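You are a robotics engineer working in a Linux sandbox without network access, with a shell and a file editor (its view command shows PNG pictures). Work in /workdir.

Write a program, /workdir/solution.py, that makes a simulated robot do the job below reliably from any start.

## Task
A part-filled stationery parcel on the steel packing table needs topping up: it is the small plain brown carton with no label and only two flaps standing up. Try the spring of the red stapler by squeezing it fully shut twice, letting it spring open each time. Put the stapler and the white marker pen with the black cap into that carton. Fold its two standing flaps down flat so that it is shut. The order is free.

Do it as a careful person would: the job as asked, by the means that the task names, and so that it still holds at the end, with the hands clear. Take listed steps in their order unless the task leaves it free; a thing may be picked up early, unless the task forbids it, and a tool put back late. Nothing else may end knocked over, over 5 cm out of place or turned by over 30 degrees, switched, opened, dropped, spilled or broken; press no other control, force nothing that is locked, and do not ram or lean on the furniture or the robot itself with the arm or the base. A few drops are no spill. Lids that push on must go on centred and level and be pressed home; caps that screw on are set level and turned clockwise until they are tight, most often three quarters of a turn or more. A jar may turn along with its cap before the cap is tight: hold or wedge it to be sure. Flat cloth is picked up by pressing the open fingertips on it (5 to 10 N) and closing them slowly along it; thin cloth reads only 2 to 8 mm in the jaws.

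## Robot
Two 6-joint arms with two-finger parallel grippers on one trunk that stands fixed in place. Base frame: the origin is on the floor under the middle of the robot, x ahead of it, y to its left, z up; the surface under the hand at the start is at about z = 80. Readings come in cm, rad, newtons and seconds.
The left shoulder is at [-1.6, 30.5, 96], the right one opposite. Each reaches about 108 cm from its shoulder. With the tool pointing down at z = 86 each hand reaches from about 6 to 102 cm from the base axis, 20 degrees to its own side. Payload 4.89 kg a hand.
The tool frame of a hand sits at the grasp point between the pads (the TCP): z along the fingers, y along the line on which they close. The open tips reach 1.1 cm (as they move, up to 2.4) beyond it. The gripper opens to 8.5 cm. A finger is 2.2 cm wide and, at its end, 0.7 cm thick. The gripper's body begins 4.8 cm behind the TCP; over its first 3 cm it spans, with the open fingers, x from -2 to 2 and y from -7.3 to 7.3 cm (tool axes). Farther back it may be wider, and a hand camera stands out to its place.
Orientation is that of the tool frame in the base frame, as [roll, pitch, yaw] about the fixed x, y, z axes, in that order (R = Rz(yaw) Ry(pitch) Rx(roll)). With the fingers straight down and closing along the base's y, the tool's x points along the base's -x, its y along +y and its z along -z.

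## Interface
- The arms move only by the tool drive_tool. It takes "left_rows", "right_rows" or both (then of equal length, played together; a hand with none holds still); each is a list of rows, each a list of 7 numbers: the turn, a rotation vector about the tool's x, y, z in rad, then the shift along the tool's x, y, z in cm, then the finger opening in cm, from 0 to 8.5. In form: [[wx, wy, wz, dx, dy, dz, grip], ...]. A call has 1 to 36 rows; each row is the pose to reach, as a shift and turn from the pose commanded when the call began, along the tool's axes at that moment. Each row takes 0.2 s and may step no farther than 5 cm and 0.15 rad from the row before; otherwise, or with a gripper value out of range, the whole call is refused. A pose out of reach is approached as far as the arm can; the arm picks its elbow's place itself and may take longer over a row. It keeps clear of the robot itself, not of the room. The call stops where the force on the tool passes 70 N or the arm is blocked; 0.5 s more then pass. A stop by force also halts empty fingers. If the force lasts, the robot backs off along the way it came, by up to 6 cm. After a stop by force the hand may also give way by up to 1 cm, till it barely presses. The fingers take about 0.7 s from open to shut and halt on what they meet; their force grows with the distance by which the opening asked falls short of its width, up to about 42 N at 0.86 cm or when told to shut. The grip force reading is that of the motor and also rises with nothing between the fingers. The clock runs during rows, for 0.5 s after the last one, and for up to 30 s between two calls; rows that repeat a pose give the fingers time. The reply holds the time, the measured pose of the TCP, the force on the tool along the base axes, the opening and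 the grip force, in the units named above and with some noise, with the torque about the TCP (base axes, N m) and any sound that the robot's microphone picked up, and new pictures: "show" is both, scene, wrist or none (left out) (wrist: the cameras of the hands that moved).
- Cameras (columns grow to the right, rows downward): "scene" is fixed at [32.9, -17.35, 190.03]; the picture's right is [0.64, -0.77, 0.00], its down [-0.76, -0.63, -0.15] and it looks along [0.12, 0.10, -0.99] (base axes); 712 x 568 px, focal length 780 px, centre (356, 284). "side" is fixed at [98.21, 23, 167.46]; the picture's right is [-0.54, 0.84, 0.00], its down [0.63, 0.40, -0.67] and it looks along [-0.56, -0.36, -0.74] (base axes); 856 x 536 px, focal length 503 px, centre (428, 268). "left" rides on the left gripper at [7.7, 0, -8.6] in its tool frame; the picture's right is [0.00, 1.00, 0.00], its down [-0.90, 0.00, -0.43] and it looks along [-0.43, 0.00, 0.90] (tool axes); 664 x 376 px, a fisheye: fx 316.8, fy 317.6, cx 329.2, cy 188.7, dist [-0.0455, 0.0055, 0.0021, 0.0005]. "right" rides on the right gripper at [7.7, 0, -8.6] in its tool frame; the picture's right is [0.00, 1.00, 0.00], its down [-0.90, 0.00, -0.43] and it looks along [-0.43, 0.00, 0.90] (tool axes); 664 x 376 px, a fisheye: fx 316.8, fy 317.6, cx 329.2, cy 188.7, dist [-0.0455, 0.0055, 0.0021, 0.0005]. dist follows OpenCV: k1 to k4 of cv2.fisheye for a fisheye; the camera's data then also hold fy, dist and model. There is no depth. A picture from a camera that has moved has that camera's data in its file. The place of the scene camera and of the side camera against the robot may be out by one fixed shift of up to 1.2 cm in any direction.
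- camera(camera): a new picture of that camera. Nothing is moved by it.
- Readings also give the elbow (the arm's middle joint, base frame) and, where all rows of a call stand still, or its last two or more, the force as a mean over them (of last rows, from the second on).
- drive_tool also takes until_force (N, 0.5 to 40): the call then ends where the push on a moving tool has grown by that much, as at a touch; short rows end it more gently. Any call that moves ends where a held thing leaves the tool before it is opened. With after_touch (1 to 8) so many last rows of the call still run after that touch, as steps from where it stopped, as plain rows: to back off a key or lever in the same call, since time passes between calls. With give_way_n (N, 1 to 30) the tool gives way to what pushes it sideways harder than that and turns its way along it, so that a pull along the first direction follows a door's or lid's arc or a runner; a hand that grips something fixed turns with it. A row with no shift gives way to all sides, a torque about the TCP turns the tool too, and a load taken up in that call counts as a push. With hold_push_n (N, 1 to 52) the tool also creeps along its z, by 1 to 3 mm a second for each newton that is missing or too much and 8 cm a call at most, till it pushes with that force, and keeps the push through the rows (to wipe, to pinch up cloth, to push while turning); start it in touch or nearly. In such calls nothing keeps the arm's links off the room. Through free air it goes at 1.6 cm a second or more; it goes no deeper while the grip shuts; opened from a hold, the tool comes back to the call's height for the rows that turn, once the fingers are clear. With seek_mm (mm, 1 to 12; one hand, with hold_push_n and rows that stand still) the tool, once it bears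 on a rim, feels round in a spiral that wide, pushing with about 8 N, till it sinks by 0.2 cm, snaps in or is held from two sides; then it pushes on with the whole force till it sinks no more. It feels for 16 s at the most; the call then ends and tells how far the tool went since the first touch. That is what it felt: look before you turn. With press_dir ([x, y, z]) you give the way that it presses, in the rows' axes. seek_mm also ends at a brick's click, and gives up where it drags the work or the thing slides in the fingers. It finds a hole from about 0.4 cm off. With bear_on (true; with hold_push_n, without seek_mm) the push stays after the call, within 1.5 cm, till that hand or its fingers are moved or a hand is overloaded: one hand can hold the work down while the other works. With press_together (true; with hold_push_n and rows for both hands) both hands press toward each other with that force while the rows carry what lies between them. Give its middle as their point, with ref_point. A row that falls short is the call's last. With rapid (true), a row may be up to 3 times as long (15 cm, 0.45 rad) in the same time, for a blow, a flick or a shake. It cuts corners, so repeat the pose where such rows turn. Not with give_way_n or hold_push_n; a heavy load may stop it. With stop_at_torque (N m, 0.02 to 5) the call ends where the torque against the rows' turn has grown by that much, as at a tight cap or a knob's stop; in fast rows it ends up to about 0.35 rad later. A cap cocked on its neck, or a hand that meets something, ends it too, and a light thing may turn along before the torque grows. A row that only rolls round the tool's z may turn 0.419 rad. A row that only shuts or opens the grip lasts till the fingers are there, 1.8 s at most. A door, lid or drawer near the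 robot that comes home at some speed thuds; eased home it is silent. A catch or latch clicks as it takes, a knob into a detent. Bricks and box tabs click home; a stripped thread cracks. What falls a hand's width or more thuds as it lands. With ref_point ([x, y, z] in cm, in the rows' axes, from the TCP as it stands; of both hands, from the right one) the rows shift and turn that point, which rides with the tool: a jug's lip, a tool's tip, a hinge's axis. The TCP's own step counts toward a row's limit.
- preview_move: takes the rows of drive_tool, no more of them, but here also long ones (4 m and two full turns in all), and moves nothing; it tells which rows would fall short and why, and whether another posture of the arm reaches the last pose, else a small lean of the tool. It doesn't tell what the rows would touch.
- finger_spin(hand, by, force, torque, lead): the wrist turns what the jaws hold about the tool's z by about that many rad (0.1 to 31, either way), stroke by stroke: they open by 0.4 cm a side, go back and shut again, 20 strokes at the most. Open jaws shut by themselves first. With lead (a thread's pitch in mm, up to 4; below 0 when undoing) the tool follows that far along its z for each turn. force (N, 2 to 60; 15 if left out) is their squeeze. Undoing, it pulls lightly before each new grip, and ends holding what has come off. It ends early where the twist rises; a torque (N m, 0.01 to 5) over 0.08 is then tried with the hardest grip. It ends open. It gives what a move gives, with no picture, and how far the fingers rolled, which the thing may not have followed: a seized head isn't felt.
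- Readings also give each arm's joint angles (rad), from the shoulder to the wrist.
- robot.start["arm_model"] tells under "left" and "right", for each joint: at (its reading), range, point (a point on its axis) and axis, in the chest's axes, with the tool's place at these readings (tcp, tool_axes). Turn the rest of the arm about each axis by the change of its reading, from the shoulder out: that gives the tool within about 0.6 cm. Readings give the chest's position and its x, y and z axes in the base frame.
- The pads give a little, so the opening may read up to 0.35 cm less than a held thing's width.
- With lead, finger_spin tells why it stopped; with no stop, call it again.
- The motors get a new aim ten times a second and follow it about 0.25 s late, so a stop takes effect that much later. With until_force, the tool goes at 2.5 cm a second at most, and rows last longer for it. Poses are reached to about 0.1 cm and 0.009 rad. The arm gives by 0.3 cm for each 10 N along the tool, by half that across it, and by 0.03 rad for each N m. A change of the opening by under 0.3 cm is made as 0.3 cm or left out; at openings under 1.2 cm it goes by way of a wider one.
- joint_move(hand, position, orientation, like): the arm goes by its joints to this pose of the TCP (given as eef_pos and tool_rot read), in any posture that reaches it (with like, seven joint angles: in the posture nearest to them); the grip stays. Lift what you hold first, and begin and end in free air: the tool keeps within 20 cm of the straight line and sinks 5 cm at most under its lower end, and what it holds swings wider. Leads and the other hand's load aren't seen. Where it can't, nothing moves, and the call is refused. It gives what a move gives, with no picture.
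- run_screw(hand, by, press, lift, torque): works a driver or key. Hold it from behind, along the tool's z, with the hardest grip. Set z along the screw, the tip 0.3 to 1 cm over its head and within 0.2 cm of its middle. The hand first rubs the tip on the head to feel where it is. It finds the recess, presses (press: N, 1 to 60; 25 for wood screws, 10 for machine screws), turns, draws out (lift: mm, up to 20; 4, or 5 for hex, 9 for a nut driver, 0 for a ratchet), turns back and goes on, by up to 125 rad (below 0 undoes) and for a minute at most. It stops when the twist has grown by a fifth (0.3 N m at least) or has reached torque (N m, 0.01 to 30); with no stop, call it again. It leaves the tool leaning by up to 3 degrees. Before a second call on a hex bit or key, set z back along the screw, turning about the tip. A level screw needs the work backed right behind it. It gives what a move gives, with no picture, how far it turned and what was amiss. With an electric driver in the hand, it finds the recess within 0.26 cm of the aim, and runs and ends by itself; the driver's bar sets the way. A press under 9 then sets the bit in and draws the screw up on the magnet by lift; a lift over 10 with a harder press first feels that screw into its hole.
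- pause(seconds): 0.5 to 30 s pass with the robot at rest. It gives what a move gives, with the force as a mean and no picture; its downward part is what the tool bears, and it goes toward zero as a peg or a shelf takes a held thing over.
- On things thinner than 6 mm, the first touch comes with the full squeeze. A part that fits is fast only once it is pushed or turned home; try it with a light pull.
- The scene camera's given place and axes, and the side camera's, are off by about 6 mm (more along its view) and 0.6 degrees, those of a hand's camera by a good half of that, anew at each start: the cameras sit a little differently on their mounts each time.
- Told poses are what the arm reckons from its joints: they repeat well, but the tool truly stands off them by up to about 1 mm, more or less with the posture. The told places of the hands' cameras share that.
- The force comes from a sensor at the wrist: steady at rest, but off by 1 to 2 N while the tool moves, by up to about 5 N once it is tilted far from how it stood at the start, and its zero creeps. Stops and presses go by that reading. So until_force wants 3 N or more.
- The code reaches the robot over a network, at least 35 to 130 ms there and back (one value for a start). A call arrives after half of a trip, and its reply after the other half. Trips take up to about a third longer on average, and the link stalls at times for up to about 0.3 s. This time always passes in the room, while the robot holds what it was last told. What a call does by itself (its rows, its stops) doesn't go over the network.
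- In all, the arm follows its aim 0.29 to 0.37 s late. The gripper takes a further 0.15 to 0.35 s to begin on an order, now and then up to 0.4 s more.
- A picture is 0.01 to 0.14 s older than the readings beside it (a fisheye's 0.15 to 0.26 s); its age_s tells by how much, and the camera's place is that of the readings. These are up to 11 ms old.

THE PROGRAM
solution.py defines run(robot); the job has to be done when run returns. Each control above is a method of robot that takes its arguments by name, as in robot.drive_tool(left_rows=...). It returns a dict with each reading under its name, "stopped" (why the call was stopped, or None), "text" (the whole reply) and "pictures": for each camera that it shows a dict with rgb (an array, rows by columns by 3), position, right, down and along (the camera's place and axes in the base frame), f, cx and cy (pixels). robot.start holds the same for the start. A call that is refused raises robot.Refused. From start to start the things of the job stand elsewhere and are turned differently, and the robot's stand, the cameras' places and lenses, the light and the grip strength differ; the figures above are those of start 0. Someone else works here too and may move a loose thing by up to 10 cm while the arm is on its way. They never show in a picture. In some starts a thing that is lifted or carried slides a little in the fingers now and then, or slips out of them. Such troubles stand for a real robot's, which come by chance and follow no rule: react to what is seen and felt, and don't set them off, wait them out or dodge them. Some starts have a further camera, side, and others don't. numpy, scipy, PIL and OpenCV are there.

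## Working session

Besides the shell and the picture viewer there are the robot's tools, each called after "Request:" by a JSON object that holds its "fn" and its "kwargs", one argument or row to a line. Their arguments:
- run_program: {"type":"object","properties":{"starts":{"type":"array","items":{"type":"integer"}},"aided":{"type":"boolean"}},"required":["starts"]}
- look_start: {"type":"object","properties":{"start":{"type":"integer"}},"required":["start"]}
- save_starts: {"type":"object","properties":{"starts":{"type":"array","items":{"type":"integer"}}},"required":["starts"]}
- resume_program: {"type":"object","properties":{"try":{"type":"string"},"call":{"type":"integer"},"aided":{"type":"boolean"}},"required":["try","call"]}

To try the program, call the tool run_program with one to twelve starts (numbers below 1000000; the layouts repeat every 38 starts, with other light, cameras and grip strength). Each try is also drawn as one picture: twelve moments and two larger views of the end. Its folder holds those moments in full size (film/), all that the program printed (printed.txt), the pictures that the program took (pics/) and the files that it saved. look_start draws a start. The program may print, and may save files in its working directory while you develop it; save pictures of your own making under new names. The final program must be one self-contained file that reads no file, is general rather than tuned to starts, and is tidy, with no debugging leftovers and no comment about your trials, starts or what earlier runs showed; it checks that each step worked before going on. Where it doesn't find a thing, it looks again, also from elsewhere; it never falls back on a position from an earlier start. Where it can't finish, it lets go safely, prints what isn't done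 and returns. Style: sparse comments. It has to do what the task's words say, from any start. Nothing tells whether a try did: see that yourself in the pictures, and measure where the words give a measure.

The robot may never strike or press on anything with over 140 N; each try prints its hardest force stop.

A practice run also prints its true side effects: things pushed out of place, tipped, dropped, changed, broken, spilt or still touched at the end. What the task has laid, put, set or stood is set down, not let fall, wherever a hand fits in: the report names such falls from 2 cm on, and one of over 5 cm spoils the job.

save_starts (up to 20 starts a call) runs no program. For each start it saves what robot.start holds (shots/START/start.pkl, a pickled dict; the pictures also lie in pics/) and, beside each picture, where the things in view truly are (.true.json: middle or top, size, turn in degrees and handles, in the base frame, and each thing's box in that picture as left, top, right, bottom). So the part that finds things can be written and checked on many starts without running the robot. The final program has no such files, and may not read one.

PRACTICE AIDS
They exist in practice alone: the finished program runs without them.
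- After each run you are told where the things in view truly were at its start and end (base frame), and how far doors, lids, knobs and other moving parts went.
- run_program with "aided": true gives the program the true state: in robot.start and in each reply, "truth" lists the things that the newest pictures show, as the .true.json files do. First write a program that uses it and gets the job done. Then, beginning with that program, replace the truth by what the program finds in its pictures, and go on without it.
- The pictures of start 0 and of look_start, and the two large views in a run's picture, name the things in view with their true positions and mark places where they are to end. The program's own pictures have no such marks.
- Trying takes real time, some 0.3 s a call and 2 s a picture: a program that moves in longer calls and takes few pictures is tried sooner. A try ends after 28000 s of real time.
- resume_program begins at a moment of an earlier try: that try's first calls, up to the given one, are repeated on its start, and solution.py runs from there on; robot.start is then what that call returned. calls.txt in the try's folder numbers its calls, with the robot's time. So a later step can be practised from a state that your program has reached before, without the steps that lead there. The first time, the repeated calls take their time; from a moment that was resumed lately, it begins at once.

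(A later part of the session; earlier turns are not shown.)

View /workdir/v/a.png

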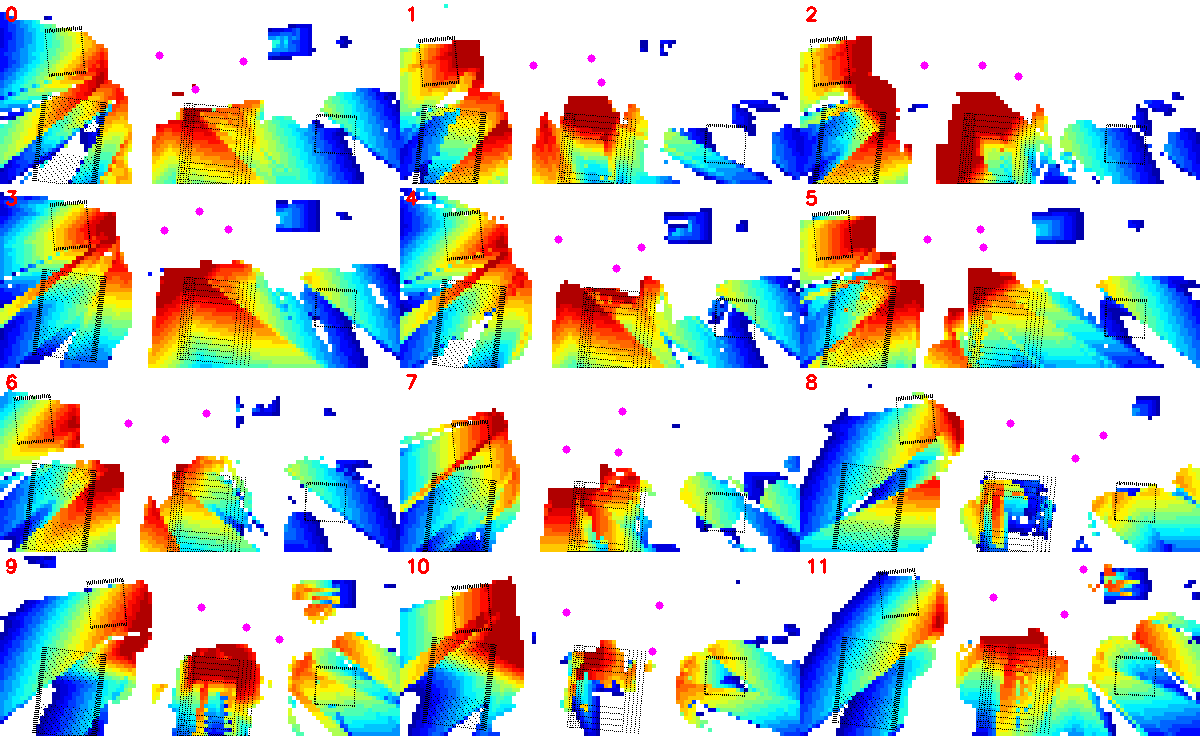

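```bash
cd /workdir; ls dev; wc -l dev/p*.py; cat dev/p1_geom.py dev/p2_things.py
```

```text
a1.py
all.pkl
b1.py
b2.py
base.py
boxes.pkl
boxes.py
cam.py
draw.py
drop.py
e1.py
e2.py
e3.py
ed.py
geo.py
lib.py
logs.py
mk.sh
mock.py
opt1.py
p1_geom.py
p2_things.py
p3_vision.py
p4_robot.py
p5_job.py
room.py
scen.sh
trace.py
v1.py
v10.py
v11.py
v12.py
v13.py
v14.py
v15.py
v2.py
v3.py
v4.py
v5.py
v6.py
v7.py
v8.py
v9.py
  160 dev/p1_geom.py
   91 dev/p2_things.py
  363 dev/p3_vision.py
  306 dev/p4_robot.py
  319 dev/p5_job.py
 1239 total
"""Try the stapler's spring, pack the stapler and the marker into the small carton, fold it shut.

Lengths are in cm and angles in rad, in the robot's base frame. A pose is a pair (position, rotation matrix).
"""
import cv2
import numpy as np
from scipy import ndimage
from scipy.spatial.transform import Rotation, Slerp

HANDS = ("left", "right")
TABLE = 80.0
NEAREST, FARTHEST = (18, -75), (95, 80)
UP = np.array([0.0, 0.0, 1.0])
FLIP = np.diag([1.0, -1.0, -1.0])
OPEN = 8.5
HAND_CAMERA = np.array([7.7, 0.0, -8.6])
RNG = np.random.default_rng(0)


class Stuck(Exception):
    """The job cannot go on."""


# ---------------------------------------------------------------- geometry

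def second(pair):
    return pair[1]


def norm(v):
    return np.sqrt(dot(v, v))


def dot(a, b):
    return np.einsum("...i,...i->...", a, b)


def unit(v):
    v = np.asarray(v, float)
    return v / (norm(v)[..., None] + 1e-9)


def vec(x, y, z):
    return np.stack(np.broadcast_arrays(x, y, z), -1).astype(float)


def turn(axis, angle):
    angle = np.asarray(angle, float)
    return Rotation.from_euler(axis, angle.reshape(-1, 1)).as_matrix().reshape(angle.shape + (3, 3))


def compose(a, b):
    return a[0] + np.einsum("...ij,...j->...i", a[1], b[0]), a[1] @ b[1]


def invert(a):
    back = np.swapaxes(a[1], -1, -2)
    return -np.einsum("...ij,...j->...i", back, a[0]), back


def carry(pose, points):
    return pose[0][..., None, :] + points @ np.swapaxes(pose[1], -1, -2)


def angle_between(a, b):
    return float(Rotation.from_matrix(a.T @ b).magnitude())


def chain(a, b, count, radius):
    """Spheres (x, y, z, radius) in a row from a to b."""
    return np.column_stack([np.linspace(a, b, count), np.full(count, radius)])


def segment_distance(points, a, b):
    t = np.clip((points - a) @ (b - a) / ((b - a) @ (b - a)), 0, 1)
    return norm(points - a - t[..., None] * (b - a))


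def search(score, low, high, first=600, rounds=8):
    """Maximise a vectorised score over a box by sampling ever closer to the best points."""
    low, high = np.array(low, float), np.array(high, float)
    tried = RNG.uniform(low, high, (first, len(low)))
    value = score(tried)
    for spread in np.geomspace(0.1, 0.004, rounds):
        best = np.argsort(-value)[:16]
        a, b, c = tried[best][RNG.integers(len(best), size=(3, 160))]
        new = a + RNG.uniform(0, 0.8, (160, 1)) ** 2 * (b - c) + RNG.normal(size=a.shape) * spread * (high - low)
        new = np.clip(new, low, high)
        tried, value = np.vstack([tried[best], new]), np.r_[value[best], score(new)]
    return tried[value.argmax()], float(value.max())


# ---------------------------------------------------------------- the robot's shape

def tip_reach(gap):
    return 2.4 - 1.3 * (gap / OPEN) ** 2.5


def hand_spheres(gap):
    tip, parts = tip_reach(gap), [chain((0, 0, -12.5), (0, 0, -27.5), 7, 4.0)]
    for y in (-1, 1):
        for x in (-1, 1):
            parts.append(chain((.5 * x, y * (gap / 2 + .55), tip - .6), (.5 * x, y * (gap / 2 + .8), tip - 3.6), 3, .65))
            parts.append(chain((x, y * (gap / 2 + 2.3), tip - 5), (1.1 * x, y * (5.5 + .14 * gap), 2 * tip - 11), 4, .95))
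        parts.append([[0, 2.2 * y, -7, 2.2]])
        parts.append([[x, .7 * y, z, .85] for x, z in ((9.4, -10.1), (8.8, -8.8), (7.8, -10.7), (-4.9, -8.8), (-4.9, -11.1))])
    return np.vstack(parts)


class Arm:
    """Closed-form posture of one arm, elbow up, for any number of tool poses."""
    UPPER, FORE, OFFSET, WRIST_1, WRIST_2, TOOL = 42.5, 39.2, 13.4, 12.7, 10.0, 24.2
    ROLL_LIMIT = 2.95

    def __init__(self, start, hand):
        self.base = np.array(start["arm_model"][hand]["point"][0]) + start["chest position"]
        self.side = 1 if hand == "left" else -1

    def wrist(self, position, along):
        centre = position - self.TOOL * along
        x, y = centre[..., 0] - self.base[0], centre[..., 1] - self.base[1]
        bearing = np.arctan2(y, x) + self.side * np.arcsin(np.clip(self.OFFSET / np.hypot(x, y), 0, 1))
        out = vec(np.cos(bearing), np.sin(bearing), 0)
        across = np.cross(UP, out)
        return centre, out, across, unit(np.cross(along, across))

    def roll(self, pose):
        along, x = pose[1][..., 2], pose[1][..., 0]
        link = self.wrist(pose[0], along)[3]
        return np.arctan2(dot(np.cross(x, link), along), -dot(link, x))

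    def rotation(self, position, along, roll):
        link = self.wrist(position, along)[3]
        x = -link * np.cos(roll)[..., None] - np.cross(along, link) * np.sin(roll)[..., None]
        return np.stack(np.broadcast_arrays(x, np.cross(along, x), along), -1)

    def links(self, pose):
        """The links as (from, to, radius), and how much reach and joint range is to spare."""
        along = pose[1][..., 2]
        centre, out, across, link = self.wrist(pose[0], along)
        middle = centre - self.WRIST_2 * link
        first = middle + self.WRIST_1 * self.side * across
        x, y = dot(first - self.base, out), first[..., 2] - self.base[2]
        span = np.hypot(x, y)
        lift = np.arctan2(y, x) + np.arccos(np.clip((self.UPPER ** 2 + span ** 2 - self.FORE ** 2) / (2 * self.UPPER * span), -1, 1))
        upper = self.UPPER * (np.cos(lift)[..., None] * out + np.sin(lift)[..., None] * UP)
        elbow, shoulder = self.base + upper, self.base - self.OFFSET * self.side * across
        spare = np.min([self.UPPER + self.FORE - 0.8 - span, span - 16, x - 6, 20 * (0.9 - np.abs(dot(along, across))),
                        20 * (self.ROLL_LIMIT - np.abs(self.roll(pose)))], 0)
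        return [(centre, middle - 3 * link, 4.4), (middle, first + 3 * self.side * across, 4.4),
                (first, elbow, 6.0), (shoulder + upper, shoulder, 6.0)], spare

    def spheres(self, pose, tool):
        links, spare = self.links(pose)
        points, radii = [carry(pose, tool[:, :3])], [tool[:, 3]]
        for (a, b, radius), count in zip(links, (5, 6, 10, 6)):
            points.append(np.linspace(a, b, count, axis=-2))
            radii.append(np.full(count, radius))
        return np.concatenate(points, -2), np.concatenate(radii), spare


# ---------------------------------------------------------------- the things

class Carton:
    """Its x runs from one standing flap to the other; the two side flaps hang inside."""
    HALF, RIM, HINGE, FLAP, HANG = 9.75, 20.15, 19.9, 9.7, np.radians(168)
    ROLL_OUTER, ROLL_INNER, ROLL_TOP = 5.35, 3.8, 5.6
    name, faint = "carton", 0.6

    def __init__(self, x, y, yaw, flaps=(0.0, 0.0), roll=(0.0, 0.0)):
        self.yaw, self.flaps, self.roll = yaw, np.array(flaps, float), np.array(roll, float)
        self.pose = (vec(x, y, TABLE), turn("z", yaw))

    def local(self, points):
        return (points - self.pose[0]) @ self.pose[1]

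    def holds(self, point):
        x, y, z = self.local(point)
        return max(abs(x), abs(y)) < self.HALF and z < self.RIM

    def distance(self, points):
        x, y, z = np.moveaxis(self.local(points).astype(np.float32), -1, 0)

        def panel(inward, sideways, rise, angle):
            c, s = np.cos(angle), np.sin(angle)
            along, off = inward * s + rise * c, inward * c - rise * s
            beyond = np.maximum(np.abs(along - self.FLAP / 2) - self.FLAP / 2, 0)
            return np.sqrt(off ** 2 + beyond ** 2 + np.maximum(sideways - self.HALF, 0) ** 2) - 0.22

        ax, ay = np.abs(x), np.abs(y)
        walls = np.hypot(np.maximum(ax, ay) - self.HALF + 0.3, np.maximum(z - self.RIM + 0.3, 0)) - 0.3
        standing = panel(self.HALF - 0.15 - ax, ay, z - self.HINGE, np.where(x < 0, *self.flaps.astype(np.float32)))
        return np.minimum(np.minimum(walls, standing), panel(self.HALF - 0.25 - ay, ax, z - self.RIM, float(self.HANG)))


class Pen:
    """Its x runs along the axis toward the cap, from the middle."""
    name = "marker"
    spheres = chain((-5.9, 0, 0), (5.9, 0, 0), 6, 0.9)
    capsule = (vec(-5.9, 0, 0), vec(5.9, 0, 0), 0.9)
    rest, widths, opening, release = 0.9, (1.1, 2.3), 4.4, 1.1
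    grips, tilt, lane, lean = 3.0, 0.22, (2.5, 3.1), 0.4
    faint, clear, packed = 0.42, 0.54, 0.33

    @staticmethod
    def grasp(at, pitch, tilt, flip):
        rotation = turn("y", pitch) @ turn("z", np.pi * flip) @ FLIP
        depth = (0.7 - 1.1 * np.abs(np.sin(pitch)) - 1.7 * np.abs(tilt)) / np.cos(pitch)
        return vec(at, 0, 0) + rotation[..., 2] * (depth - 2.4)[..., None], rotation


class Stapler:
    """Its x runs toward the nose, from the middle of the base's underside."""
    name = "stapler"
    spheres = np.vstack([chain((-5.7, 0, 1.8), (5.7, 0, 1.8), 6, 1.9), chain((-5.5, 0, 2.8), (5.2, 0, 4.1), 3, 1.7)])
    capsule = (vec(-5.5, 0, 2.2), vec(5.2, 0, 3.0), 2.7)
    cover = np.array([(x, side * y, z) for side in (-1, 1) for x, y, z in (
        (-7.2, .85, 3.1), (-6.95, 1.3, 3.8), (-6.65, 1.65, 3.0), (-5.85, 1.7, 4.0), (-2, 1.1, 4.95), (0, 1.5, 2.9),
        (.15, 1.8, 5.1), (2.5, 1.0, 5.65), (5, 1.2, 3.7), (6.1, 1.55, 5.3), (5.85, .9, 5.9), (6.5, 1.2, 4.35), (6.85, .75, 5.35))])
    base = None
    rest, widths, opening, release = 0.0, (2.7, 4.2), 6.2, 1.1
    grips, tilt, lane, lean = 2.0, 0.0, (0.0, 2.2), 0.0
    faint, clear, packed = 0.45, 0.62, 0.25
    PRESS_AT, TOUCHED, SHUT = 4.2, 7.8, 7.2

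    @staticmethod
    def grasp(at, pitch, tilt, flip):
        rotation = turn("y", pitch) @ turn("z", np.pi * flip) @ FLIP
        return vec(at, 0, 4.3 + 0.12 * at) - 0.5 * rotation[..., 2], rotation



def fallen_stapler(side):
    def laid(points):
        return points[..., [0, 2, 1]] * [1, side, 1] + [0, -2.55 * side, 1.9]

    class Fallen(Stapler):
        """The stapler on its side, its cover toward one end of y. Base holds lines on and just beyond its dark base."""
        cover, base = laid(Stapler.cover), laid(vec(np.linspace(-6, 6.5, 8), [[1.7], [0]], [[0.4], [-1.3]]))
        spheres = np.column_stack([laid(Stapler.spheres[:, :3]), Stapler.spheres[:, 3]])
        widths, opening, release, clear = (2.7, 5.6), OPEN, 2.0, 0.52

        @staticmethod
        def grasp(at, pitch, tilt, flip):
            rotation = turn("y", pitch) @ turn("z", np.pi * flip) @ FLIP
            return vec(at - 1, 0, 1.1) - 2.1 * rotation[..., 2], rotation

    return Fallen


KINDS = {Carton.name: [Carton], Pen.name: [Pen], Stapler.name: [Stapler, fallen_stapler(1), fallen_stapler(-1)]}
```

```bash
cd /workdir; cat dev/p3_vision.py
```

```text
# ---------------------------------------------------------------- seeing

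class View:
    """A picture with its camera. Colours are kept as logarithms, and as NaN where the robot's spheres hide them."""

    def __init__(self, picture, centres, radii):
        self.position = np.array(picture["position"], float)
        self.axes = np.array([picture[key] for key in ("right", "down", "along")], float)
        self.focal = np.array([picture["f"], picture.get("fy", picture["f"])])
        self.centre = np.array([picture["cx"], picture["cy"]])
        self.fisheye = picture.get("dist")
        red, green, blue = np.log(cv2.GaussianBlur(picture["rgb"].astype(np.float32), (0, 0), 0.8) + 12).transpose(2, 0, 1)
        self.light, self.red = (red + green + blue) / 3, red + blue - 2 * green
        self.brown = red - blue - np.percentile(red - blue, 15)
        hidden = np.zeros(red.shape, np.uint8)
        hidden[[0, -1]] = hidden[:, [0, -1]] = 1
        if self.fisheye is not None:
            hidden[norm((np.dstack(np.indices(red.shape)[::-1]) - self.centre) / self.focal) > 0.98] = 1
        for pixel, distance, radius in zip(self.project(centres), norm(centres - self.position), radii):
            if distance > radius + 2 and norm(pixel) < 2000:
                size = self.focal[0] * (1.1 * radius / distance + 0.02)
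                cv2.circle(hidden, (int(pixel[0]), int(pixel[1])), int(size), 1, -1)
        self.hidden = hidden > 0
        self.light[self.hidden] = self.brown[self.hidden] = np.nan

    def project(self, points):
        local = (points - self.position) @ self.axes.T
        flat, depth = local[..., :2], local[..., 2]
        if self.fisheye is None:
            return self.centre + self.focal * flat / np.maximum(depth, 0.1)[..., None]
        radius = norm(flat) + 1e-9
        angle = np.arctan2(radius, depth)
        bent = angle * np.polyval([*self.fisheye[::-1], 1], np.minimum(angle, 1.5) ** 2)
        return self.centre + self.focal * flat * (np.where(angle < 1.02, bent, 9) / radius)[..., None]

    def rays(self, pixels):
        flat = (pixels - self.centre) / self.focal
        if self.fisheye is not None:
            angles = np.linspace(0, 1.5, 100)
            angle = np.interp(norm(flat), angles * np.polyval([*self.fisheye[::-1], 1], angles ** 2), angles)
            flat = unit(flat) * np.tan(angle)[..., None]
        return unit(vec(flat[..., 0], flat[..., 1], 1) @ self.axes)

    def look(self, image, points):
        return sample(image, self.project(points))


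def sample(image, pixels):
    """The image's values at these pixels; NaN outside it."""
    flat = pixels.reshape(-1, 2).astype(np.float32)
    grid = np.resize(flat, (len(flat) // 1000 + 1, 1000, 2))
    values = cv2.remap(image, grid, None, cv2.INTER_LINEAR, borderValue=float("nan"))
    return values.ravel()[:len(flat)].reshape(pixels.shape[:-1])


def squash(contrast, half):
    return np.nan_to_num(contrast / (np.abs(contrast) + half))


def lying(x, height):
    """Level poses from rows of (x, y, yaw)."""
    return vec(x[..., 0], x[..., 1], height), turn("z", x[..., 2])


def row_of(pose):
    return np.array([*pose[0][:2], np.arctan2(pose[1][1, 0], pose[1][0, 0])])


def peaks(candidates, values, apart, count):
    """The best candidates that lie apart from each other."""
    found = []
    while len(found) < count and len(values):
        found.append(candidates[values.argmax()])
        far = norm(candidates[:, :2] - found[-1][:2]) > apart
        candidates, values = candidates[far], values[far]
    return found


def work_area(step):
    return np.mgrid[NEAREST[0]:FARTHEST[0]:step, NEAREST[1]:FARTHEST[1]:step].reshape(2, -1).T


def with_yaws(places, yaws):
    return np.column_stack([np.repeat(places, len(yaws), 0), np.tile(yaws, len(places))])


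def in_parts(score, x):
    return np.concatenate([score(x[i:i + 3000]) for i in range(0, len(x), 3000)] or [[]])


def flap_edges(sign, angles):
    """The three free edges of a standing flap at these angles: (angle, edge, end, xyz)."""
    hinge, half = vec(sign * Carton.HALF, 0, Carton.HINGE), vec(0, Carton.HALF - 0.3, 0)
    tip = hinge + Carton.FLAP * vec(-sign * np.sin(angles), 0, np.cos(angles))
    corners = np.stack(np.broadcast_arrays(hinge - half, tip - half, tip + half, hinge + half), -2)
    return np.stack([corners[..., :3, :], corners[..., 1:, :]], -2)


def outline(view, pose, edges, middle, reach, count):
    """How well cardboard ends at the edges, which lie round the middle, and how long they look: (pose, edge)."""
    points = np.linspace(edges[..., 0, :], edges[..., 1, :], 2 * count + 1, axis=-2)[..., 1::2, :]
    points = carry(pose, points.reshape(points.shape[:-3] + (-1, 3)))
    pixels = view.project(points).reshape(len(points), -1, count, 2)
    tangent = np.gradient(pixels, axis=2)
    normal = unit(tangent[..., ::-1] * [1, -1])
    normal *= reach * np.sign(dot(normal, pixels - view.project(carry(pose, middle))[:, None]))[..., None]
    brown, light = sample(view.brown, pixels - normal), sample(view.light, pixels - normal)
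    value = (squash(np.maximum(brown - sample(view.brown, pixels + normal), 0), 0.25)
             + 0.3 * squash(np.abs(light - sample(view.light, pixels + normal)), 0.2)
             - np.nan_to_num(np.clip(1 - 5 * brown, 0, 1)))
    return value.mean(-1), norm(tangent).sum(-1)


def spot_cartons(view):
    """Places (x, y, yaw) where a small carton with two flaps up and a tape roll in it may stand, with their scores."""
    corners = Carton.HALF * np.array([(-1, -1, 0), (1, -1, 0), (1, 1, 0), (-1, 1, 0)])
    rim = corners + Carton.RIM * UP
    edges = np.vstack([flap_edges(-1, 0.05), flap_edges(1, 0.05), np.stack([corners, np.roll(corners, 1, 0)], 1),
                       np.stack([corners, rim], 1), rim.reshape(2, 2, 3)])
    scale = view.focal[0] / (view.position[2] - TABLE - Carton.RIM)

    def score(x, reach, count):
        value, length = outline(view, lying(x, TABLE), edges, Carton.RIM * UP[None], reach * scale, count)
        return (value * length).sum(-1) / scale / 100

    places = work_area(2.0)
    places = places[view.look(view.brown, vec(*places.T, TABLE + Carton.RIM)) > 0.25]
    rows, span = with_yaws(places, np.arange(-np.pi / 2, np.pi / 2, 0.16)), np.array([2.5, 2.5, 0.15])
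    fits = [search(lambda x: score(x, 0.6, 8), row - span, row + span, 300, 4)
            for row in peaks(rows, in_parts(lambda x: score(x, 1.5, 3), rows), 12, 4)]
    return [(x, value + fit_roll(view, x[:2])[1]) for x, value in fits]


def fit_carton(view, guess, span, swing):
    """The place (x, y, yaw) of the open carton below a hand's camera, and how clearly it shows across and along."""
    half, x = Carton.HALF, np.array(guess, float)

    def lines(image, way, offset, height):
        """The image along two lines that lie so far to each side of the middle: (yaw, shift, side, sample)."""
        points = vec(shifts[:, None, None] + [[-offset], [offset]], np.linspace(-length, length, 13), height)
        points = points[..., [1, 0, 2]] if way else points
        values = view.look(image, carry((vec(x[0], x[1], TABLE), turn("z", yaws)), points.reshape(-1, 3)))
        return values.reshape(len(yaws), *points.shape[:-1])

    def step(image, way, offset, height, soft):
        return squash(lines(image, way, offset - 0.3, height) - lines(image, way, offset + 0.3, height), soft).mean(-1)

    for span, swing, pitch, length in ((span, swing, 0.15, 5), (min(span, 2.5), 0.06, 0.07, 7)):
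        shifts, yaws = np.arange(-span, span, pitch), x[2] + np.arange(-swing, swing, pitch / 6)
        sides = [lines(view.light, 0, half - 0.25 + aside, Carton.HINGE) for aside in (-0.3, 0.3)]
        crease = squash(lines(view.light, 0, half - 0.25, Carton.HINGE) - np.maximum(*sides), 0.05).mean(-1)
        along = (crease + 0.5 * np.abs(step(view.light, 0, half - 0.35, 0.6, 0.08))).mean(-1)
        across = (step(view.brown, 1, half - 0.25, Carton.RIM, 0.3) - 0.6 * step(view.light, 1, half - 2.25, 10.7, 0.1)).mean(-1)
        best = (0.4 * along.max(1) + across.max(1)).argmax()
        x[:2] += turn("z", yaws[best])[:2, :2] @ shifts[[along[best].argmax(), across[best].argmax()]]
        x[2] = yaws[best]
    return x, across[best].max(), along[best].max()


def fit_flaps(sights, low, high):
    """The angles of the two standing flaps, from pairs of a view and the carton's place in it."""
    angles = np.arange(low, high, 0.01)

    def score(sign):
        edges = flap_edges(sign, angles)
        return sum(outline(view, lying(x, TABLE), edges, edges.mean((1, 2))[:, None], 2.5, 12)[0] @ [1, 2, 1] for view, x in sights)

    return [angles[score(sign).argmax()] for sign in (-1, 1)]


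def fit_roll(view, guess):
    """The middle of the tape roll's pale ring, and how clearly it shows."""
    around = turn("z", np.linspace(0, 2 * np.pi, 24, endpoint=False))[..., 0]
    radii = np.array([Carton.ROLL_INNER - 0.4, Carton.ROLL_INNER + 0.4, Carton.ROLL_OUTER - 0.4, Carton.ROLL_OUTER + 0.4])
    image = cv2.GaussianBlur(view.light, (0, 0), 1.2)

    def score(x):
        centres = vec(x[:, 0], x[:, 1], TABLE + Carton.ROLL_TOP)
        light = view.look(image, centres[:, None] + radii[:, None, None, None] * around)
        return squash(light[[1, 2]] - light[[0, 3]], 0.15).mean((0, 2))

    return search(score, guess - 4.5, guess + 4.5)


def pen_score(view, pose, reach):
    """How well a dark cap, a white barrel and a dark plug show at these poses; at most 1."""
    axis = pose[1][..., 0]
    side = unit(np.cross(view.position - pose[0], axis))
    frame = pose[0], np.stack([axis, side, np.cross(axis, side)], -1)
    inner, outer = 0.85 - reach, 1.05 + reach

    def look(points, image=view.light):
        return view.look(image, carry(frame, np.array(points)))

    def step(bright, dark):
        return squash(look(bright) - look(dark), 0.3).mean(-1)

    cap, barrel = (2.7, 4.2, 5.7), [(s, t, 0.7) for s, t in ((-4.8, 0), (-3.7, 0.3), (-0.8, -0.3), (0.5, 0))]
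    signs = np.array([
        step([(1.7 - reach, t, 0.7) for t in (-0.4, 0.4)], [(1.7 + reach, t, 0.7) for t in (-0.4, 0.4)]),
        step([(-5.95 + reach, t, 0.7) for t in (-0.3, 0.3)], [(-6.35, t, 0.7) for t in (-0.3, 0.3)]),
        step([(-7.1 - reach, 0, 0.2), (-6.35, outer, 0.2), (-6.35, -outer, 0.2)], [(-6.35, t, 0.6) for t in (0, inner, -inner)]),
        step([(7.0 + reach, 0, 0.2)], [(6.65 - reach, 0, 0.5)]),
        *[step([(s, k * outer, 0) for s in cap], [(s, k * inner, 0.3) for s in cap]) for k in (-1, 1)],
        squash(look(barrel).min(-1) - look([(s, 0.4, 0.7) for s in cap]).mean(-1), 0.3)])
    flaws = np.clip(look(barrel + [(4.2, 0, 0.8)], view.brown).mean(-1) - 0.3, 0, 1) + 0.2 * look(barrel).std(-1)
    return 0.6 * signs.mean(0) + 0.4 * np.sort(signs, 0)[:3].mean(0) - np.nan_to_num(flaws)


def spot_pens(view):
    """Places (x, y, yaw) where the marker may lie, with their scores."""
    caps, height = work_area(0.5), TABLE + Pen.rest
    around = 2 * turn("z", np.arange(8) * np.pi / 4)[..., 0]
    centres = vec(*caps.T, height)
    darker = view.look(view.light, centres[:, None] + around) - view.look(view.light, centres)[:, None]
    rows = with_yaws(caps[(darker > 0.15).sum(1) >= 4], np.arange(-np.pi, np.pi, 0.075))
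    rows[:, :2] -= 4.2 * turn("z", rows[:, 2])[:, :2, 0]
    span = np.array([0.8, 0.8, 0.1])
    return [search(lambda x: pen_score(view, lying(x, height), 0.4), row - span, row + span, 200, 5)
            for row in peaks(rows, in_parts(lambda x: pen_score(view, lying(x, height), 0.7), rows), 5, 3)]


def packed_pen(view, carton):
    """The marker's place in the carton, where it is less brown than card and tape roll, and how clearly it shows."""
    ring = vec(*carton.roll, Carton.ROLL_TOP) + 4.6 * turn("z", np.arange(0, 6.2, 0.3))[..., 0]
    palest = np.median(np.nan_to_num(view.look(view.brown, carry(carton.pose, ring)), nan=9))
    along, height = np.linspace(-5.4, 5.8, 8), TABLE + Carton.ROLL_TOP + Pen.rest

    def score(x):
        pose = lying(x, height)
        left, middle, right = (view.look(view.brown, carry(pose, vec(along, side, 0.3))) for side in (-1.4, 0, 1.4))
        light = view.look(view.light, carry(pose, vec(along, 0, 0.3)))
        barrel = squash(np.minimum(np.minimum(left, right), palest) - middle, 0.15)[:, :5].mean(-1)
        cap = squash(light[:, :5].mean(-1, keepdims=True) - light, 0.4) + squash(left + right - 2 * middle, 0.3)
        return 0.7 * barrel + 0.15 * cap[:, 5:].mean(-1)

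    middle = carton.pose[0][:2]
    x, value = search(score, [*middle - 8.5, -np.pi], [*middle + 8.5, np.pi], 20000)
    return lying(x, height), value


class Patch:
    """A red patch of a picture, by how far its outline reaches in each direction as seen from the camera."""

    def __init__(self, view, contour):
        rays = view.rays(contour)
        self.view, self.middle = view, unit(rays.min(0) + rays.max(0))
        first = unit(np.cross(self.middle, view.axes[0]))
        ways = turn("z", np.linspace(0, 2 * np.pi, 32, endpoint=False))[:, :2, 0] @ [first, np.cross(self.middle, first)]
        reach = rays @ ways.T / (rays @ self.middle)[:, None]
        outermost = contour[reach.argmax(0)]
        self.ways, self.reach = ways, reach.max(0) + 0.5 / view.focal[0]
        self.whole = np.isfinite(sample(view.light, outermost + 0.5) + sample(view.light, outermost - 1.5))

    def score(self, kind, pose):
        """How well the stapler's cover at these poses fills the outline; at most 1."""
        points = carry(pose, kind.cover) - self.view.position
        depth = np.maximum(points @ self.middle, 1)
        distance = depth.mean(-1, keepdims=True)
        error = ((points @ self.ways.T / depth[..., None]).max(-2) - self.reach) * distance / (0.22 + distance / 400)
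        match = 1 / (1 + error ** 2) - 0.02 * np.clip(-error, 0, 20)
        value = np.where(self.whole | (error < 0), match, np.maximum(match, 0.4)).mean(-1)
        if kind.base is None:
            return value
        on, beyond = (self.view.look(self.view.light, carry(pose, line)) for line in kind.base)
        return value + 0.25 * (squash(beyond - on, 0.2).mean(-1) - 0.75)

    def place(self, height):
        eye = self.view.position
        return (eye + self.middle * (height - eye[2]) / min(self.middle[2], -0.05))[:2]


def red_patches(view):
    mask = cv2.morphologyEx((view.red > 0.22).astype(np.uint8), cv2.MORPH_OPEN, np.ones((3, 3)))
    contours = cv2.findContours(mask, cv2.RETR_EXTERNAL, cv2.CHAIN_APPROX_NONE)[0]
    return [Patch(view, c[:, 0].astype(float)) for c in sorted(contours, key=cv2.contourArea)[-8:] if cv2.contourArea(c) > 150]


def spot_staplers(view, kind, height):
    """Places (x, y, yaw) where the stapler may be at this height, with their scores."""
    found, centre = [], (kind.cover.min(0) + kind.cover.max(0)) / 2

    def rows(x):
        return x - (turn("z", x[..., 2]) @ centre) * [1, 1, 0]

    for patch in red_patches(view):
        middle = patch.place(height + centre[2])
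        x, value = search(lambda x: patch.score(kind, lying(rows(x), height)), [*middle - 2.5, -np.pi], [*middle + 2.5, np.pi], 1000)
        found.append((rows(x), value))
    return found


def packed_stapler(view, carton):
    height = TABLE + Carton.ROLL_TOP
    found = [(lying(x, height), value) for x, value in spot_staplers(view, Stapler, height)]
    return max([item for item in found if carton.holds(item[0][0])], key=second, default=(None, 0))


def spot(view, thing):
    """The places where a thing may be, the likeliest first."""
    found = spot_cartons(view) if thing is Carton else spot_pens(view) if thing is Pen else spot_staplers(view, thing, TABLE)
    return [x for x, value in sorted(found, key=second, reverse=True) if value > thing.faint]


def refit(view, thing, guess):
    """The best place (x, y, yaw) of a thing on the table close to the guess, and its score."""
    patches, span = red_patches(view), np.array([2.0, 2.0, 0.2])

    def score(x):
        if thing is Pen:
            return pen_score(view, lying(x, TABLE + Pen.rest), 0.4)
        return np.max([np.zeros(len(x))] + [patch.score(thing, lying(x, TABLE)) for patch in patches], 0)

    return search(score, guess - span, guess + span, 2000)


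def packed(view, thing, carton):
    return (packed_pen if thing is Pen else packed_stapler)(view, carton)


def lid_opening(view, carton):
    """The width over which the carton's top does not show as even, bright card."""
    x, y = np.mgrid[-8:8.1:0.25, -7:7.1]
    points = carry(carton.pose, vec(x, y, Carton.RIM))
    light = np.nan_to_num(view.look(view.light, points))
    uneven = (np.abs(light - np.percentile(light, 75)) > 0.3) | (light == 0) | (view.look(view.red, points) > 0.22)
    return 0.25 * np.sum(uneven.mean(1) > 0.4)


class Clutter:
    """The room that other cartons may take: cells that show as cardboard in every view, and stand or overhang."""
    STEP, CORNER, TALLEST, OVERHANG = 2.0, vec(20, -100, TABLE + 2), TABLE + 43, 13

    def __init__(self):
        self.grid = self.CORNER + self.STEP * np.moveaxis(np.indices((46, 100, 28)), 0, -1)
        self.free, self.card = np.zeros((2, *self.grid.shape[:3]), bool)
        self.field = np.full(self.free.shape, 99.0)

    def add(self, view):
        card = ndimage.binary_opening((view.brown > 0.27) & (view.red < 0.1), np.ones((3, 3)))
        # Small patches of other colours are glare, labels or goods in a carton, and tell of no free room.
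        patches = ndimage.label(~card & ~view.hidden)[0]
        small = np.bincount(patches.ravel())[patches] < 0.06 * card.size
        pixels = np.where(view.hidden | small, np.nan, ndimage.distance_transform_edt(~card)).astype(np.float32)
        off = view.look(pixels, self.grid) * norm(self.grid - view.position) / view.focal[0]
        self.card |= off < 1.0
        self.free |= off > 1.5

    def update(self, carton):
        height = self.grid[..., 2]
        solid = self.card & ~self.free & (height < self.TALLEST) & (self.grid[..., 0] > self.CORNER[0])
        if carton:
            solid &= np.abs(carton.local(self.grid)[..., :2]).max(-1) > Carton.HALF + 6
        standing = solid & np.logical_and.accumulate(~self.free, -1)
        tall = standing & (height > TABLE + 18)
        if tall.any():
            solid &= standing | (self.STEP * ndimage.distance_transform_edt(~tall) < self.OVERHANG)
            self.field = self.STEP * (ndimage.distance_transform_edt(~solid) - ndimage.distance_transform_edt(solid))

    def distance(self, points):
        cells = np.moveaxis((points - self.CORNER) / self.STEP, -1, 0)
        return ndimage.map_coordinates(self.field, cells, order=1, mode="nearest") - self.STEP / 2
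```

```bash
cd /workdir; cat dev/p4_robot.py
```

```text
# ---------------------------------------------------------------- moving

def other_hand(hand):
    return HANDS[hand == "left"]


def raised(pose, heights):
    """The poses at each of these heights above them."""
    position = pose[0][..., None, :] + np.array(heights)[:, None] * UP
    return position, np.broadcast_to(pose[1][..., None, :, :], position.shape + (3,))


class Mover:
    """Moves the arms along paths that keep clear of what is known about the room."""

    def __init__(self, robot):
        self.robot, self.now = robot, robot.start
        self.arms = {hand: Arm(robot.start, hand) for hand in HANDS}
        self.grip = dict.fromkeys(HANDS, OPEN)
        self.held = dict.fromkeys(HANDS)
        self.places, self.carton, self.clutter = {}, None, Clutter()

    def pose(self, hand):
        return np.array(self.now[hand + "_eef_pos"]), Rotation.from_euler("xyz", self.now[hand + "_tool_rot"]).as_matrix()

    def gap(self, hand):
        return self.now[hand + "_finger_gap"]

    def push(self, hand):
        """The upward force on the resting hand."""
        self.now = self.robot.pause(seconds=0.6)
        return self.now[hand + "_contact_force"][2]

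    def tool(self, hand):
        """Spheres of a hand together with what it holds, in the tool frame."""
        if not self.held[hand]:
            return hand_spheres(max(self.gap(hand), self.grip[hand]))
        thing, grasp = self.held[hand]
        load = np.column_stack([carry(invert(grasp), thing.spheres[:, :3]), thing.spheres[:, 3]])
        return np.vstack([hand_spheres(self.gap(hand)), load])

    def distance(self, points, skip=None, other=None):
        """Distance to the carton, to the things but skip, and to the other arm if that is named."""
        capsules = [(*carry(place, np.array(thing.capsule[:2])), thing.capsule[2])
                    for thing, place in self.places.items() if thing is not skip]
        if other:
            position, rotation = self.pose(other)
            capsules += self.arms[other].links((position, rotation))[0]
            capsules.append((position - 5 * rotation[:, 2], position - 22 * rotation[:, 2], 9.0))
        distance = self.carton.distance(points) if self.carton else np.full(points.shape[:-1], 99.0)
        for a, b, radius in capsules:
            distance = np.minimum(distance, segment_distance(points, a, b) - radius)
        return distance

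    def clearance(self, hand, pose, tool, skip=None, other=None):
        """Least room left to known things or the arm's limits, and least room left to the clutter."""
        points, radii, spare = self.arms[hand].spheres(pose, tool)
        known = (self.distance(points, skip, other) - radii).min(-1)
        return np.minimum(known, spare), (self.clutter.distance(points) - radii).min(-1)

    def follow(self, hand, positions, rotations, step=3.5, hold=0, **options):
        """Drive through the poses; True unless the robot stopped on the way."""
        here = self.pose(hand)
        positions = np.vstack([here[0], positions])
        rotations = Rotation.from_matrix(np.vstack([here[1][None], rotations]))
        turns = (rotations[:-1].inv() * rotations[1:]).magnitude()
        length = np.r_[0, np.cumsum(np.maximum(norm(np.diff(positions, axis=0)) / step, turns / 0.12) + 1e-6)]
        count = int(np.ceil(length[-1]))
        pace = np.r_[0.5, np.ones(count - 1), 0.5] if count > 2 else np.ones(count)
        marks = np.minimum(np.cumsum(np.r_[pace, np.zeros(hold)]) / pace.sum(), 1) * length[-1]
        positions = np.column_stack([np.interp(marks, length, p) for p in positions.T])
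        rotations = Slerp(length, rotations)(marks).as_matrix()
        for part in np.array_split(np.arange(len(marks)), np.ceil(len(marks) / 25)):
            shifts, turns = compose(invert(self.pose(hand)), (positions[part], rotations[part]))
            rows = np.column_stack([Rotation.from_matrix(turns).as_rotvec(), shifts, np.full(len(part), self.grip[hand])])
            self.now = self.robot.drive_tool(**{hand + "_rows": rows.tolist()}, **options)
            position, rotation = self.pose(hand)
            if self.now["stopped"] or norm(position - positions[part[-1]]) + 8 * angle_between(rotation, rotations[part[-1]]) > 1.0:
                return False
        return True

    def straight(self, hand, position, rotation=None, **options):
        rotation = self.pose(hand)[1] if rotation is None else rotation
        return self.follow(hand, position[None], rotation[None], **options)

    def rise(self, hand, height):
        """Straight up until the hand is at least so high over the table."""
        position = self.pose(hand)[0]
        missing = TABLE + height - position[2]
        return missing < 0.3 or self.straight(hand, position + missing * UP, step=1.5, hold=1)

    def fingers(self, hand, gap):
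        self.grip[hand] = float(np.clip(gap, 0, OPEN))
        self.now = self.robot.drive_tool(**{hand + "_rows": [[0, 0, 0, 0, 0, 0, self.grip[hand]]] * 6})

    def route(self, hand, goal):
        """A smooth path to the goal, and whether it is free."""
        arm, start, tool = self.arms[hand], self.pose(hand), self.tool(hand)
        rolls = arm.roll(start), arm.roll(goal)

        def path(x, count):
            t = np.linspace(0, 1, count)[:, None]
            bend = 3 * t * (1 - t) * ((1 - t) * x[:, None, :3] + t * x[:, None, 3:6])
            positions = start[0] + t * (goal[0] - start[0]) + bend
            share = np.clip((t - 0.5 * x[:, None, 6:7]) / (1 - 0.5 * x[:, None, 6:7] - 0.5 * x[:, None, 7:]), 0, 1)
            along = unit(start[1][:, 2] + share * (goal[1][:, 2] - start[1][:, 2]))
            return positions, arm.rotation(positions, along, rolls[0] + share[..., 0] * (rolls[1] - rolls[0]))

        def room(x, count):
            poses = path(x, count)
            known, clutter = self.clearance(hand, poses, tool, other=other_hand(hand))
            floor = (carry(poses, tool[:, :3])[..., 2] - tool[:, 3]).min(-1) - TABLE
            return np.minimum(known, floor), clutter

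        def score(x):
            known, clutter = room(x, 18)
            near = np.maximum(4 - known, 0) ** 2 + 30 * np.maximum(1 - known, 0) + 0.3 * np.maximum(4 - clutter, 0) ** 2
            return -near.mean(-1) - 0.01 * (norm(x[:, :3]) + norm(x[:, 3:6]))

        best, span = np.zeros((1, 8)), 12 + 0.4 * norm(goal[0] - start[0])
        for effort in (300, 1200):
            if score(best)[0] < -0.05:
                best = search(score, [-span, -span, -0.3 * span] * 2 + [0, 0], [span] * 6 + [0.8, 0.8], effort, 4)[0][None]
            known = room(best, 60)[0][0]
            free = known.min() > min(0, known[0] - 0.3, max(known[-1], -0.5) - 0.3)
            if free:
                break
        positions, rotations = path(best, 60)
        return positions[0, 1:], rotations[0, 1:], free

    def travel(self, hand, goal):
        positions, rotations, free = self.route(hand, goal)
        return free and self.follow(hand, positions, rotations, step=2.5 if self.held[hand] else 3.5, hold=2)

    def park(self, hand):
        arm = self.arms[hand]
        position = vec(arm.base[0] + 28, arm.base[1] + 18 * arm.side, TABLE + 47)
        if norm(self.pose(hand)[0] - position) > 2:
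            self.grip[hand] = OPEN
            self.travel(hand, (position, arm.rotation(position, -UP, 0.0)))

    def engage(self, hand):
        """Make the room free for this hand."""
        self.park(other_hand(hand))
        self.grip[hand] = OPEN


# ---------------------------------------------------------------- finding

class Finder(Mover):
    """Finds the carton and the things, roughly from afar and then closely with a hand's camera."""

    def __init__(self, robot):
        super().__init__(robot)
        self.fixed = [camera for camera in ("scene", "side") if camera in robot.start["pictures"]]
        self.errors = {camera: np.zeros(3) for camera in (*HANDS, *self.fixed)}
        self.overview = []
        for camera, picture in robot.start["pictures"].items():
            self.take_in(camera, picture)

    def take_in(self, camera, picture):
        centres, radii, _ = zip(*(self.arms[hand].spheres(self.pose(hand), self.tool(hand)) for hand in HANDS))
        view = View(picture, np.vstack(centres), np.concatenate(radii))
        view.position += self.errors[camera] @ view.axes
        if camera != "side" and view.position[2] > TABLE + 25:
            self.clutter.add(view)
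            self.clutter.update(self.carton)
        return view

    def view(self, camera):
        return self.take_in(camera, self.robot.camera(camera=camera)["pictures"][camera])

    def viewpoints(self):
        """Views of the table: the last ones from afar, new ones, then the hands' from several stations."""
        yield from self.overview
        for hand in HANDS:
            self.park(hand)
        self.overview = [self.view(camera) for camera in self.fixed]
        yield from self.overview
        for hand, x, y in (("left", 45, 25), ("right", 45, -25), ("left", 36, -5), ("left", 40, 52), ("right", 40, -52)):
            self.engage(hand)
            position = vec(x, y, TABLE + 45)
            if self.travel(hand, (position, self.arms[hand].rotation(position, -UP, 0.0))):
                yield self.view(hand)

    def look_twice(self, place, height=44, aside=1):
        """The nearer hand, and its views of a place from two opposite sides that the carton does not block."""
        target = vec(place[0], place[1], TABLE + 1)
        hand = min(HANDS, key=lambda hand: norm(target - self.arms[hand].base))
        arm, poses, views = self.arms[hand], [], []
        self.engage(hand)
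        widest = 1.2 if self.carton and not self.carton.holds(target) else 0
        outward, upward, swing = np.mgrid[-24:20:2, 0:51 - height:3, -widest:widest + 0.1:0.4].reshape(3, -1)
        centres = target + np.outer(outward, unit((target - arm.base) * [1, 1, 0])) + np.outer(height - 1 + upward, UP)
        value = -0.1 * (np.abs(outward) + upward) - 0.3 * np.abs(swing)
        for roll in sorted((-1.57, 1.57), key=lambda roll: abs(roll - arm.roll(self.pose(hand)))):
            rotations = arm.rotation(centres, -UP, roll + swing)
            poses.append((centres + aside * rotations[..., 0], rotations))
            known, clutter = self.clearance(hand, poses[-1], hand_spheres(OPEN))
            value += np.minimum(known, 2) + 0.3 * np.minimum(clutter, 3)
            if widest:
                sight = np.linspace(target, carry(poses[-1], HAND_CAMERA[None])[:, 0], 20)
                value += 0.2 * np.minimum(self.carton.distance(sight).min(0), 6)
        for positions, rotations in poses:
            if self.travel(hand, (positions[value.argmax()], rotations[value.argmax()])):
                views.append(self.view(hand))
        return hand, views

    def merge(self, hand, views, rows):
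        """The mean of two opposite views' fits if they agree; what they differ by is the camera's error."""
        shift, swing = rows[1][:2] - rows[0][:2], np.arctan(np.tan(rows[1][2] - rows[0][2]))
        if norm(shift) > 3 or abs(swing) > 0.15:
            return None
        if norm(shift) < 2.4:
            self.errors[hand] += views[0].axes @ vec(*shift / 2, 0)
        return rows[0] + np.r_[shift, swing] / 2

    def confirm_carton(self, guess):
        hand, views = self.look_twice(guess)
        fits = [fit_carton(view, guess, 7, np.pi / 2) for view in views]
        if len(fits) < 2 or min(fit[1] for fit in fits) < 0.55:
            return False
        rolls = [fit_roll(view, fit[0][:2]) for view, fit in zip(views, fits)]
        row = self.merge(hand, views, [fit[0] for fit in fits]) if max(map(second, rolls)) > 0.4 else None
        if row is None:
            return False
        rows = [np.r_[fit[0][:2], row[2]] for fit in fits]
        flaps = fit_flaps(list(zip(views, rows)), -0.27, 0.7)
        roll = np.mean([roll[0] - fit[:2] for roll, fit in zip(rolls, rows)], 0) @ turn("z", row[2])[:2, :2]
        self.carton = Carton(*row, flaps, roll)
        self.clutter.update(self.carton)
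        return True

    def confirm(self, thing, guess):
        if thing is Carton:
            return self.confirm_carton(guess)
        hand, views = self.look_twice(guess, 36, 5)
        if len(views) < 2:
            return False
        options = []
        for kind in KINDS[thing.name]:
            near = [[x for x in self.guesses(view, kind) if norm(x[:2] - guess[:2]) < 16] for view in views]
            for first in near[0][:1] + near[1][:2]:
                for way in (0, np.pi):
                    rows, values = zip(*(refit(view, kind, first + [0, 0, way]) for view in views))
                    options.append(((kind, rows), np.mean(values)))
        for (kind, rows), value in sorted(options, key=second, reverse=True):
            row = self.merge(hand, views, rows) if value > kind.clear else None
            if row is not None:
                self.places[kind] = lying(row, TABLE + kind.rest)
                return True
        return False

    def guesses(self, view, thing):
        """Likely places of a thing on the table, outside the carton."""
        rows = [x for x in spot(view, thing) if np.all((x[:2] > NEAREST) & (x[:2] < FARTHEST))]
        return [x for x in rows if not (self.carton and self.carton.holds(vec(x[0], x[1], TABLE)))]

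    def find(self, thing):
        for view in self.viewpoints():
            if any(self.confirm(thing, guess) for guess in self.guesses(view, KINDS[thing.name][0])[:2]):
                return True
        return False

    def locate(self, thing):
        """Find a thing unless its place is known; returns its kind, which tells how it lies."""
        kinds = KINDS[thing.name]
        if not any(kind in self.places for kind in kinds) and not self.find(thing):
            raise Stuck(f"the {thing.name} was not found")
        return max(kinds, key=lambda kind: kind in self.places)

    def find_inside(self, thing):
        fits = [packed(view, thing, self.carton) for view in self.look_twice(self.carton.pose[0])[1]]
        if not fits or min(map(second, fits)) < thing.packed:
            return False
        self.places[thing] = max(fits, key=second)[0]
        return True

    def still_there(self, hand, thing):
        """Look at a thing from close by and correct its place; False if it has moved."""
        view, guess = self.view(hand), row_of(self.places.pop(thing))
        row, value = refit(view, thing, guess)
        if value > thing.clear - 0.04 and norm(row[:2] - guess[:2]) < 1.4 and abs(row[2] - guess[2]) < 0.12:
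            self.places[thing] = lying(row, TABLE + thing.rest)
            return True
        for row in self.guesses(view, thing)[:1]:
            if refit(view, thing, row)[1] > thing.clear:
                self.places[thing] = lying(row, TABLE + thing.rest)
        self.overview = []
        return False

    def carton_still_there(self, view):
        """Compare the carton's place with a close view and correct it; False if it has moved."""
        guess = row_of(self.carton.pose)
        row, across, along = fit_carton(view, guess, 11, 0.5)
        if across < 0.4 or along < 0.2 or (norm(row[:2] - guess[:2]) < 1.3 and abs(row[2] - guess[2]) < 0.08):
            return True
        self.move_carton(Carton(*row, self.carton.flaps, self.carton.roll))
        return False

    def move_carton(self, carton):
        for thing, place in self.places.items():
            if self.carton.holds(place[0]):
                self.places[thing] = compose(compose(carton.pose, invert(self.carton.pose)), place)
        self.carton = carton
```

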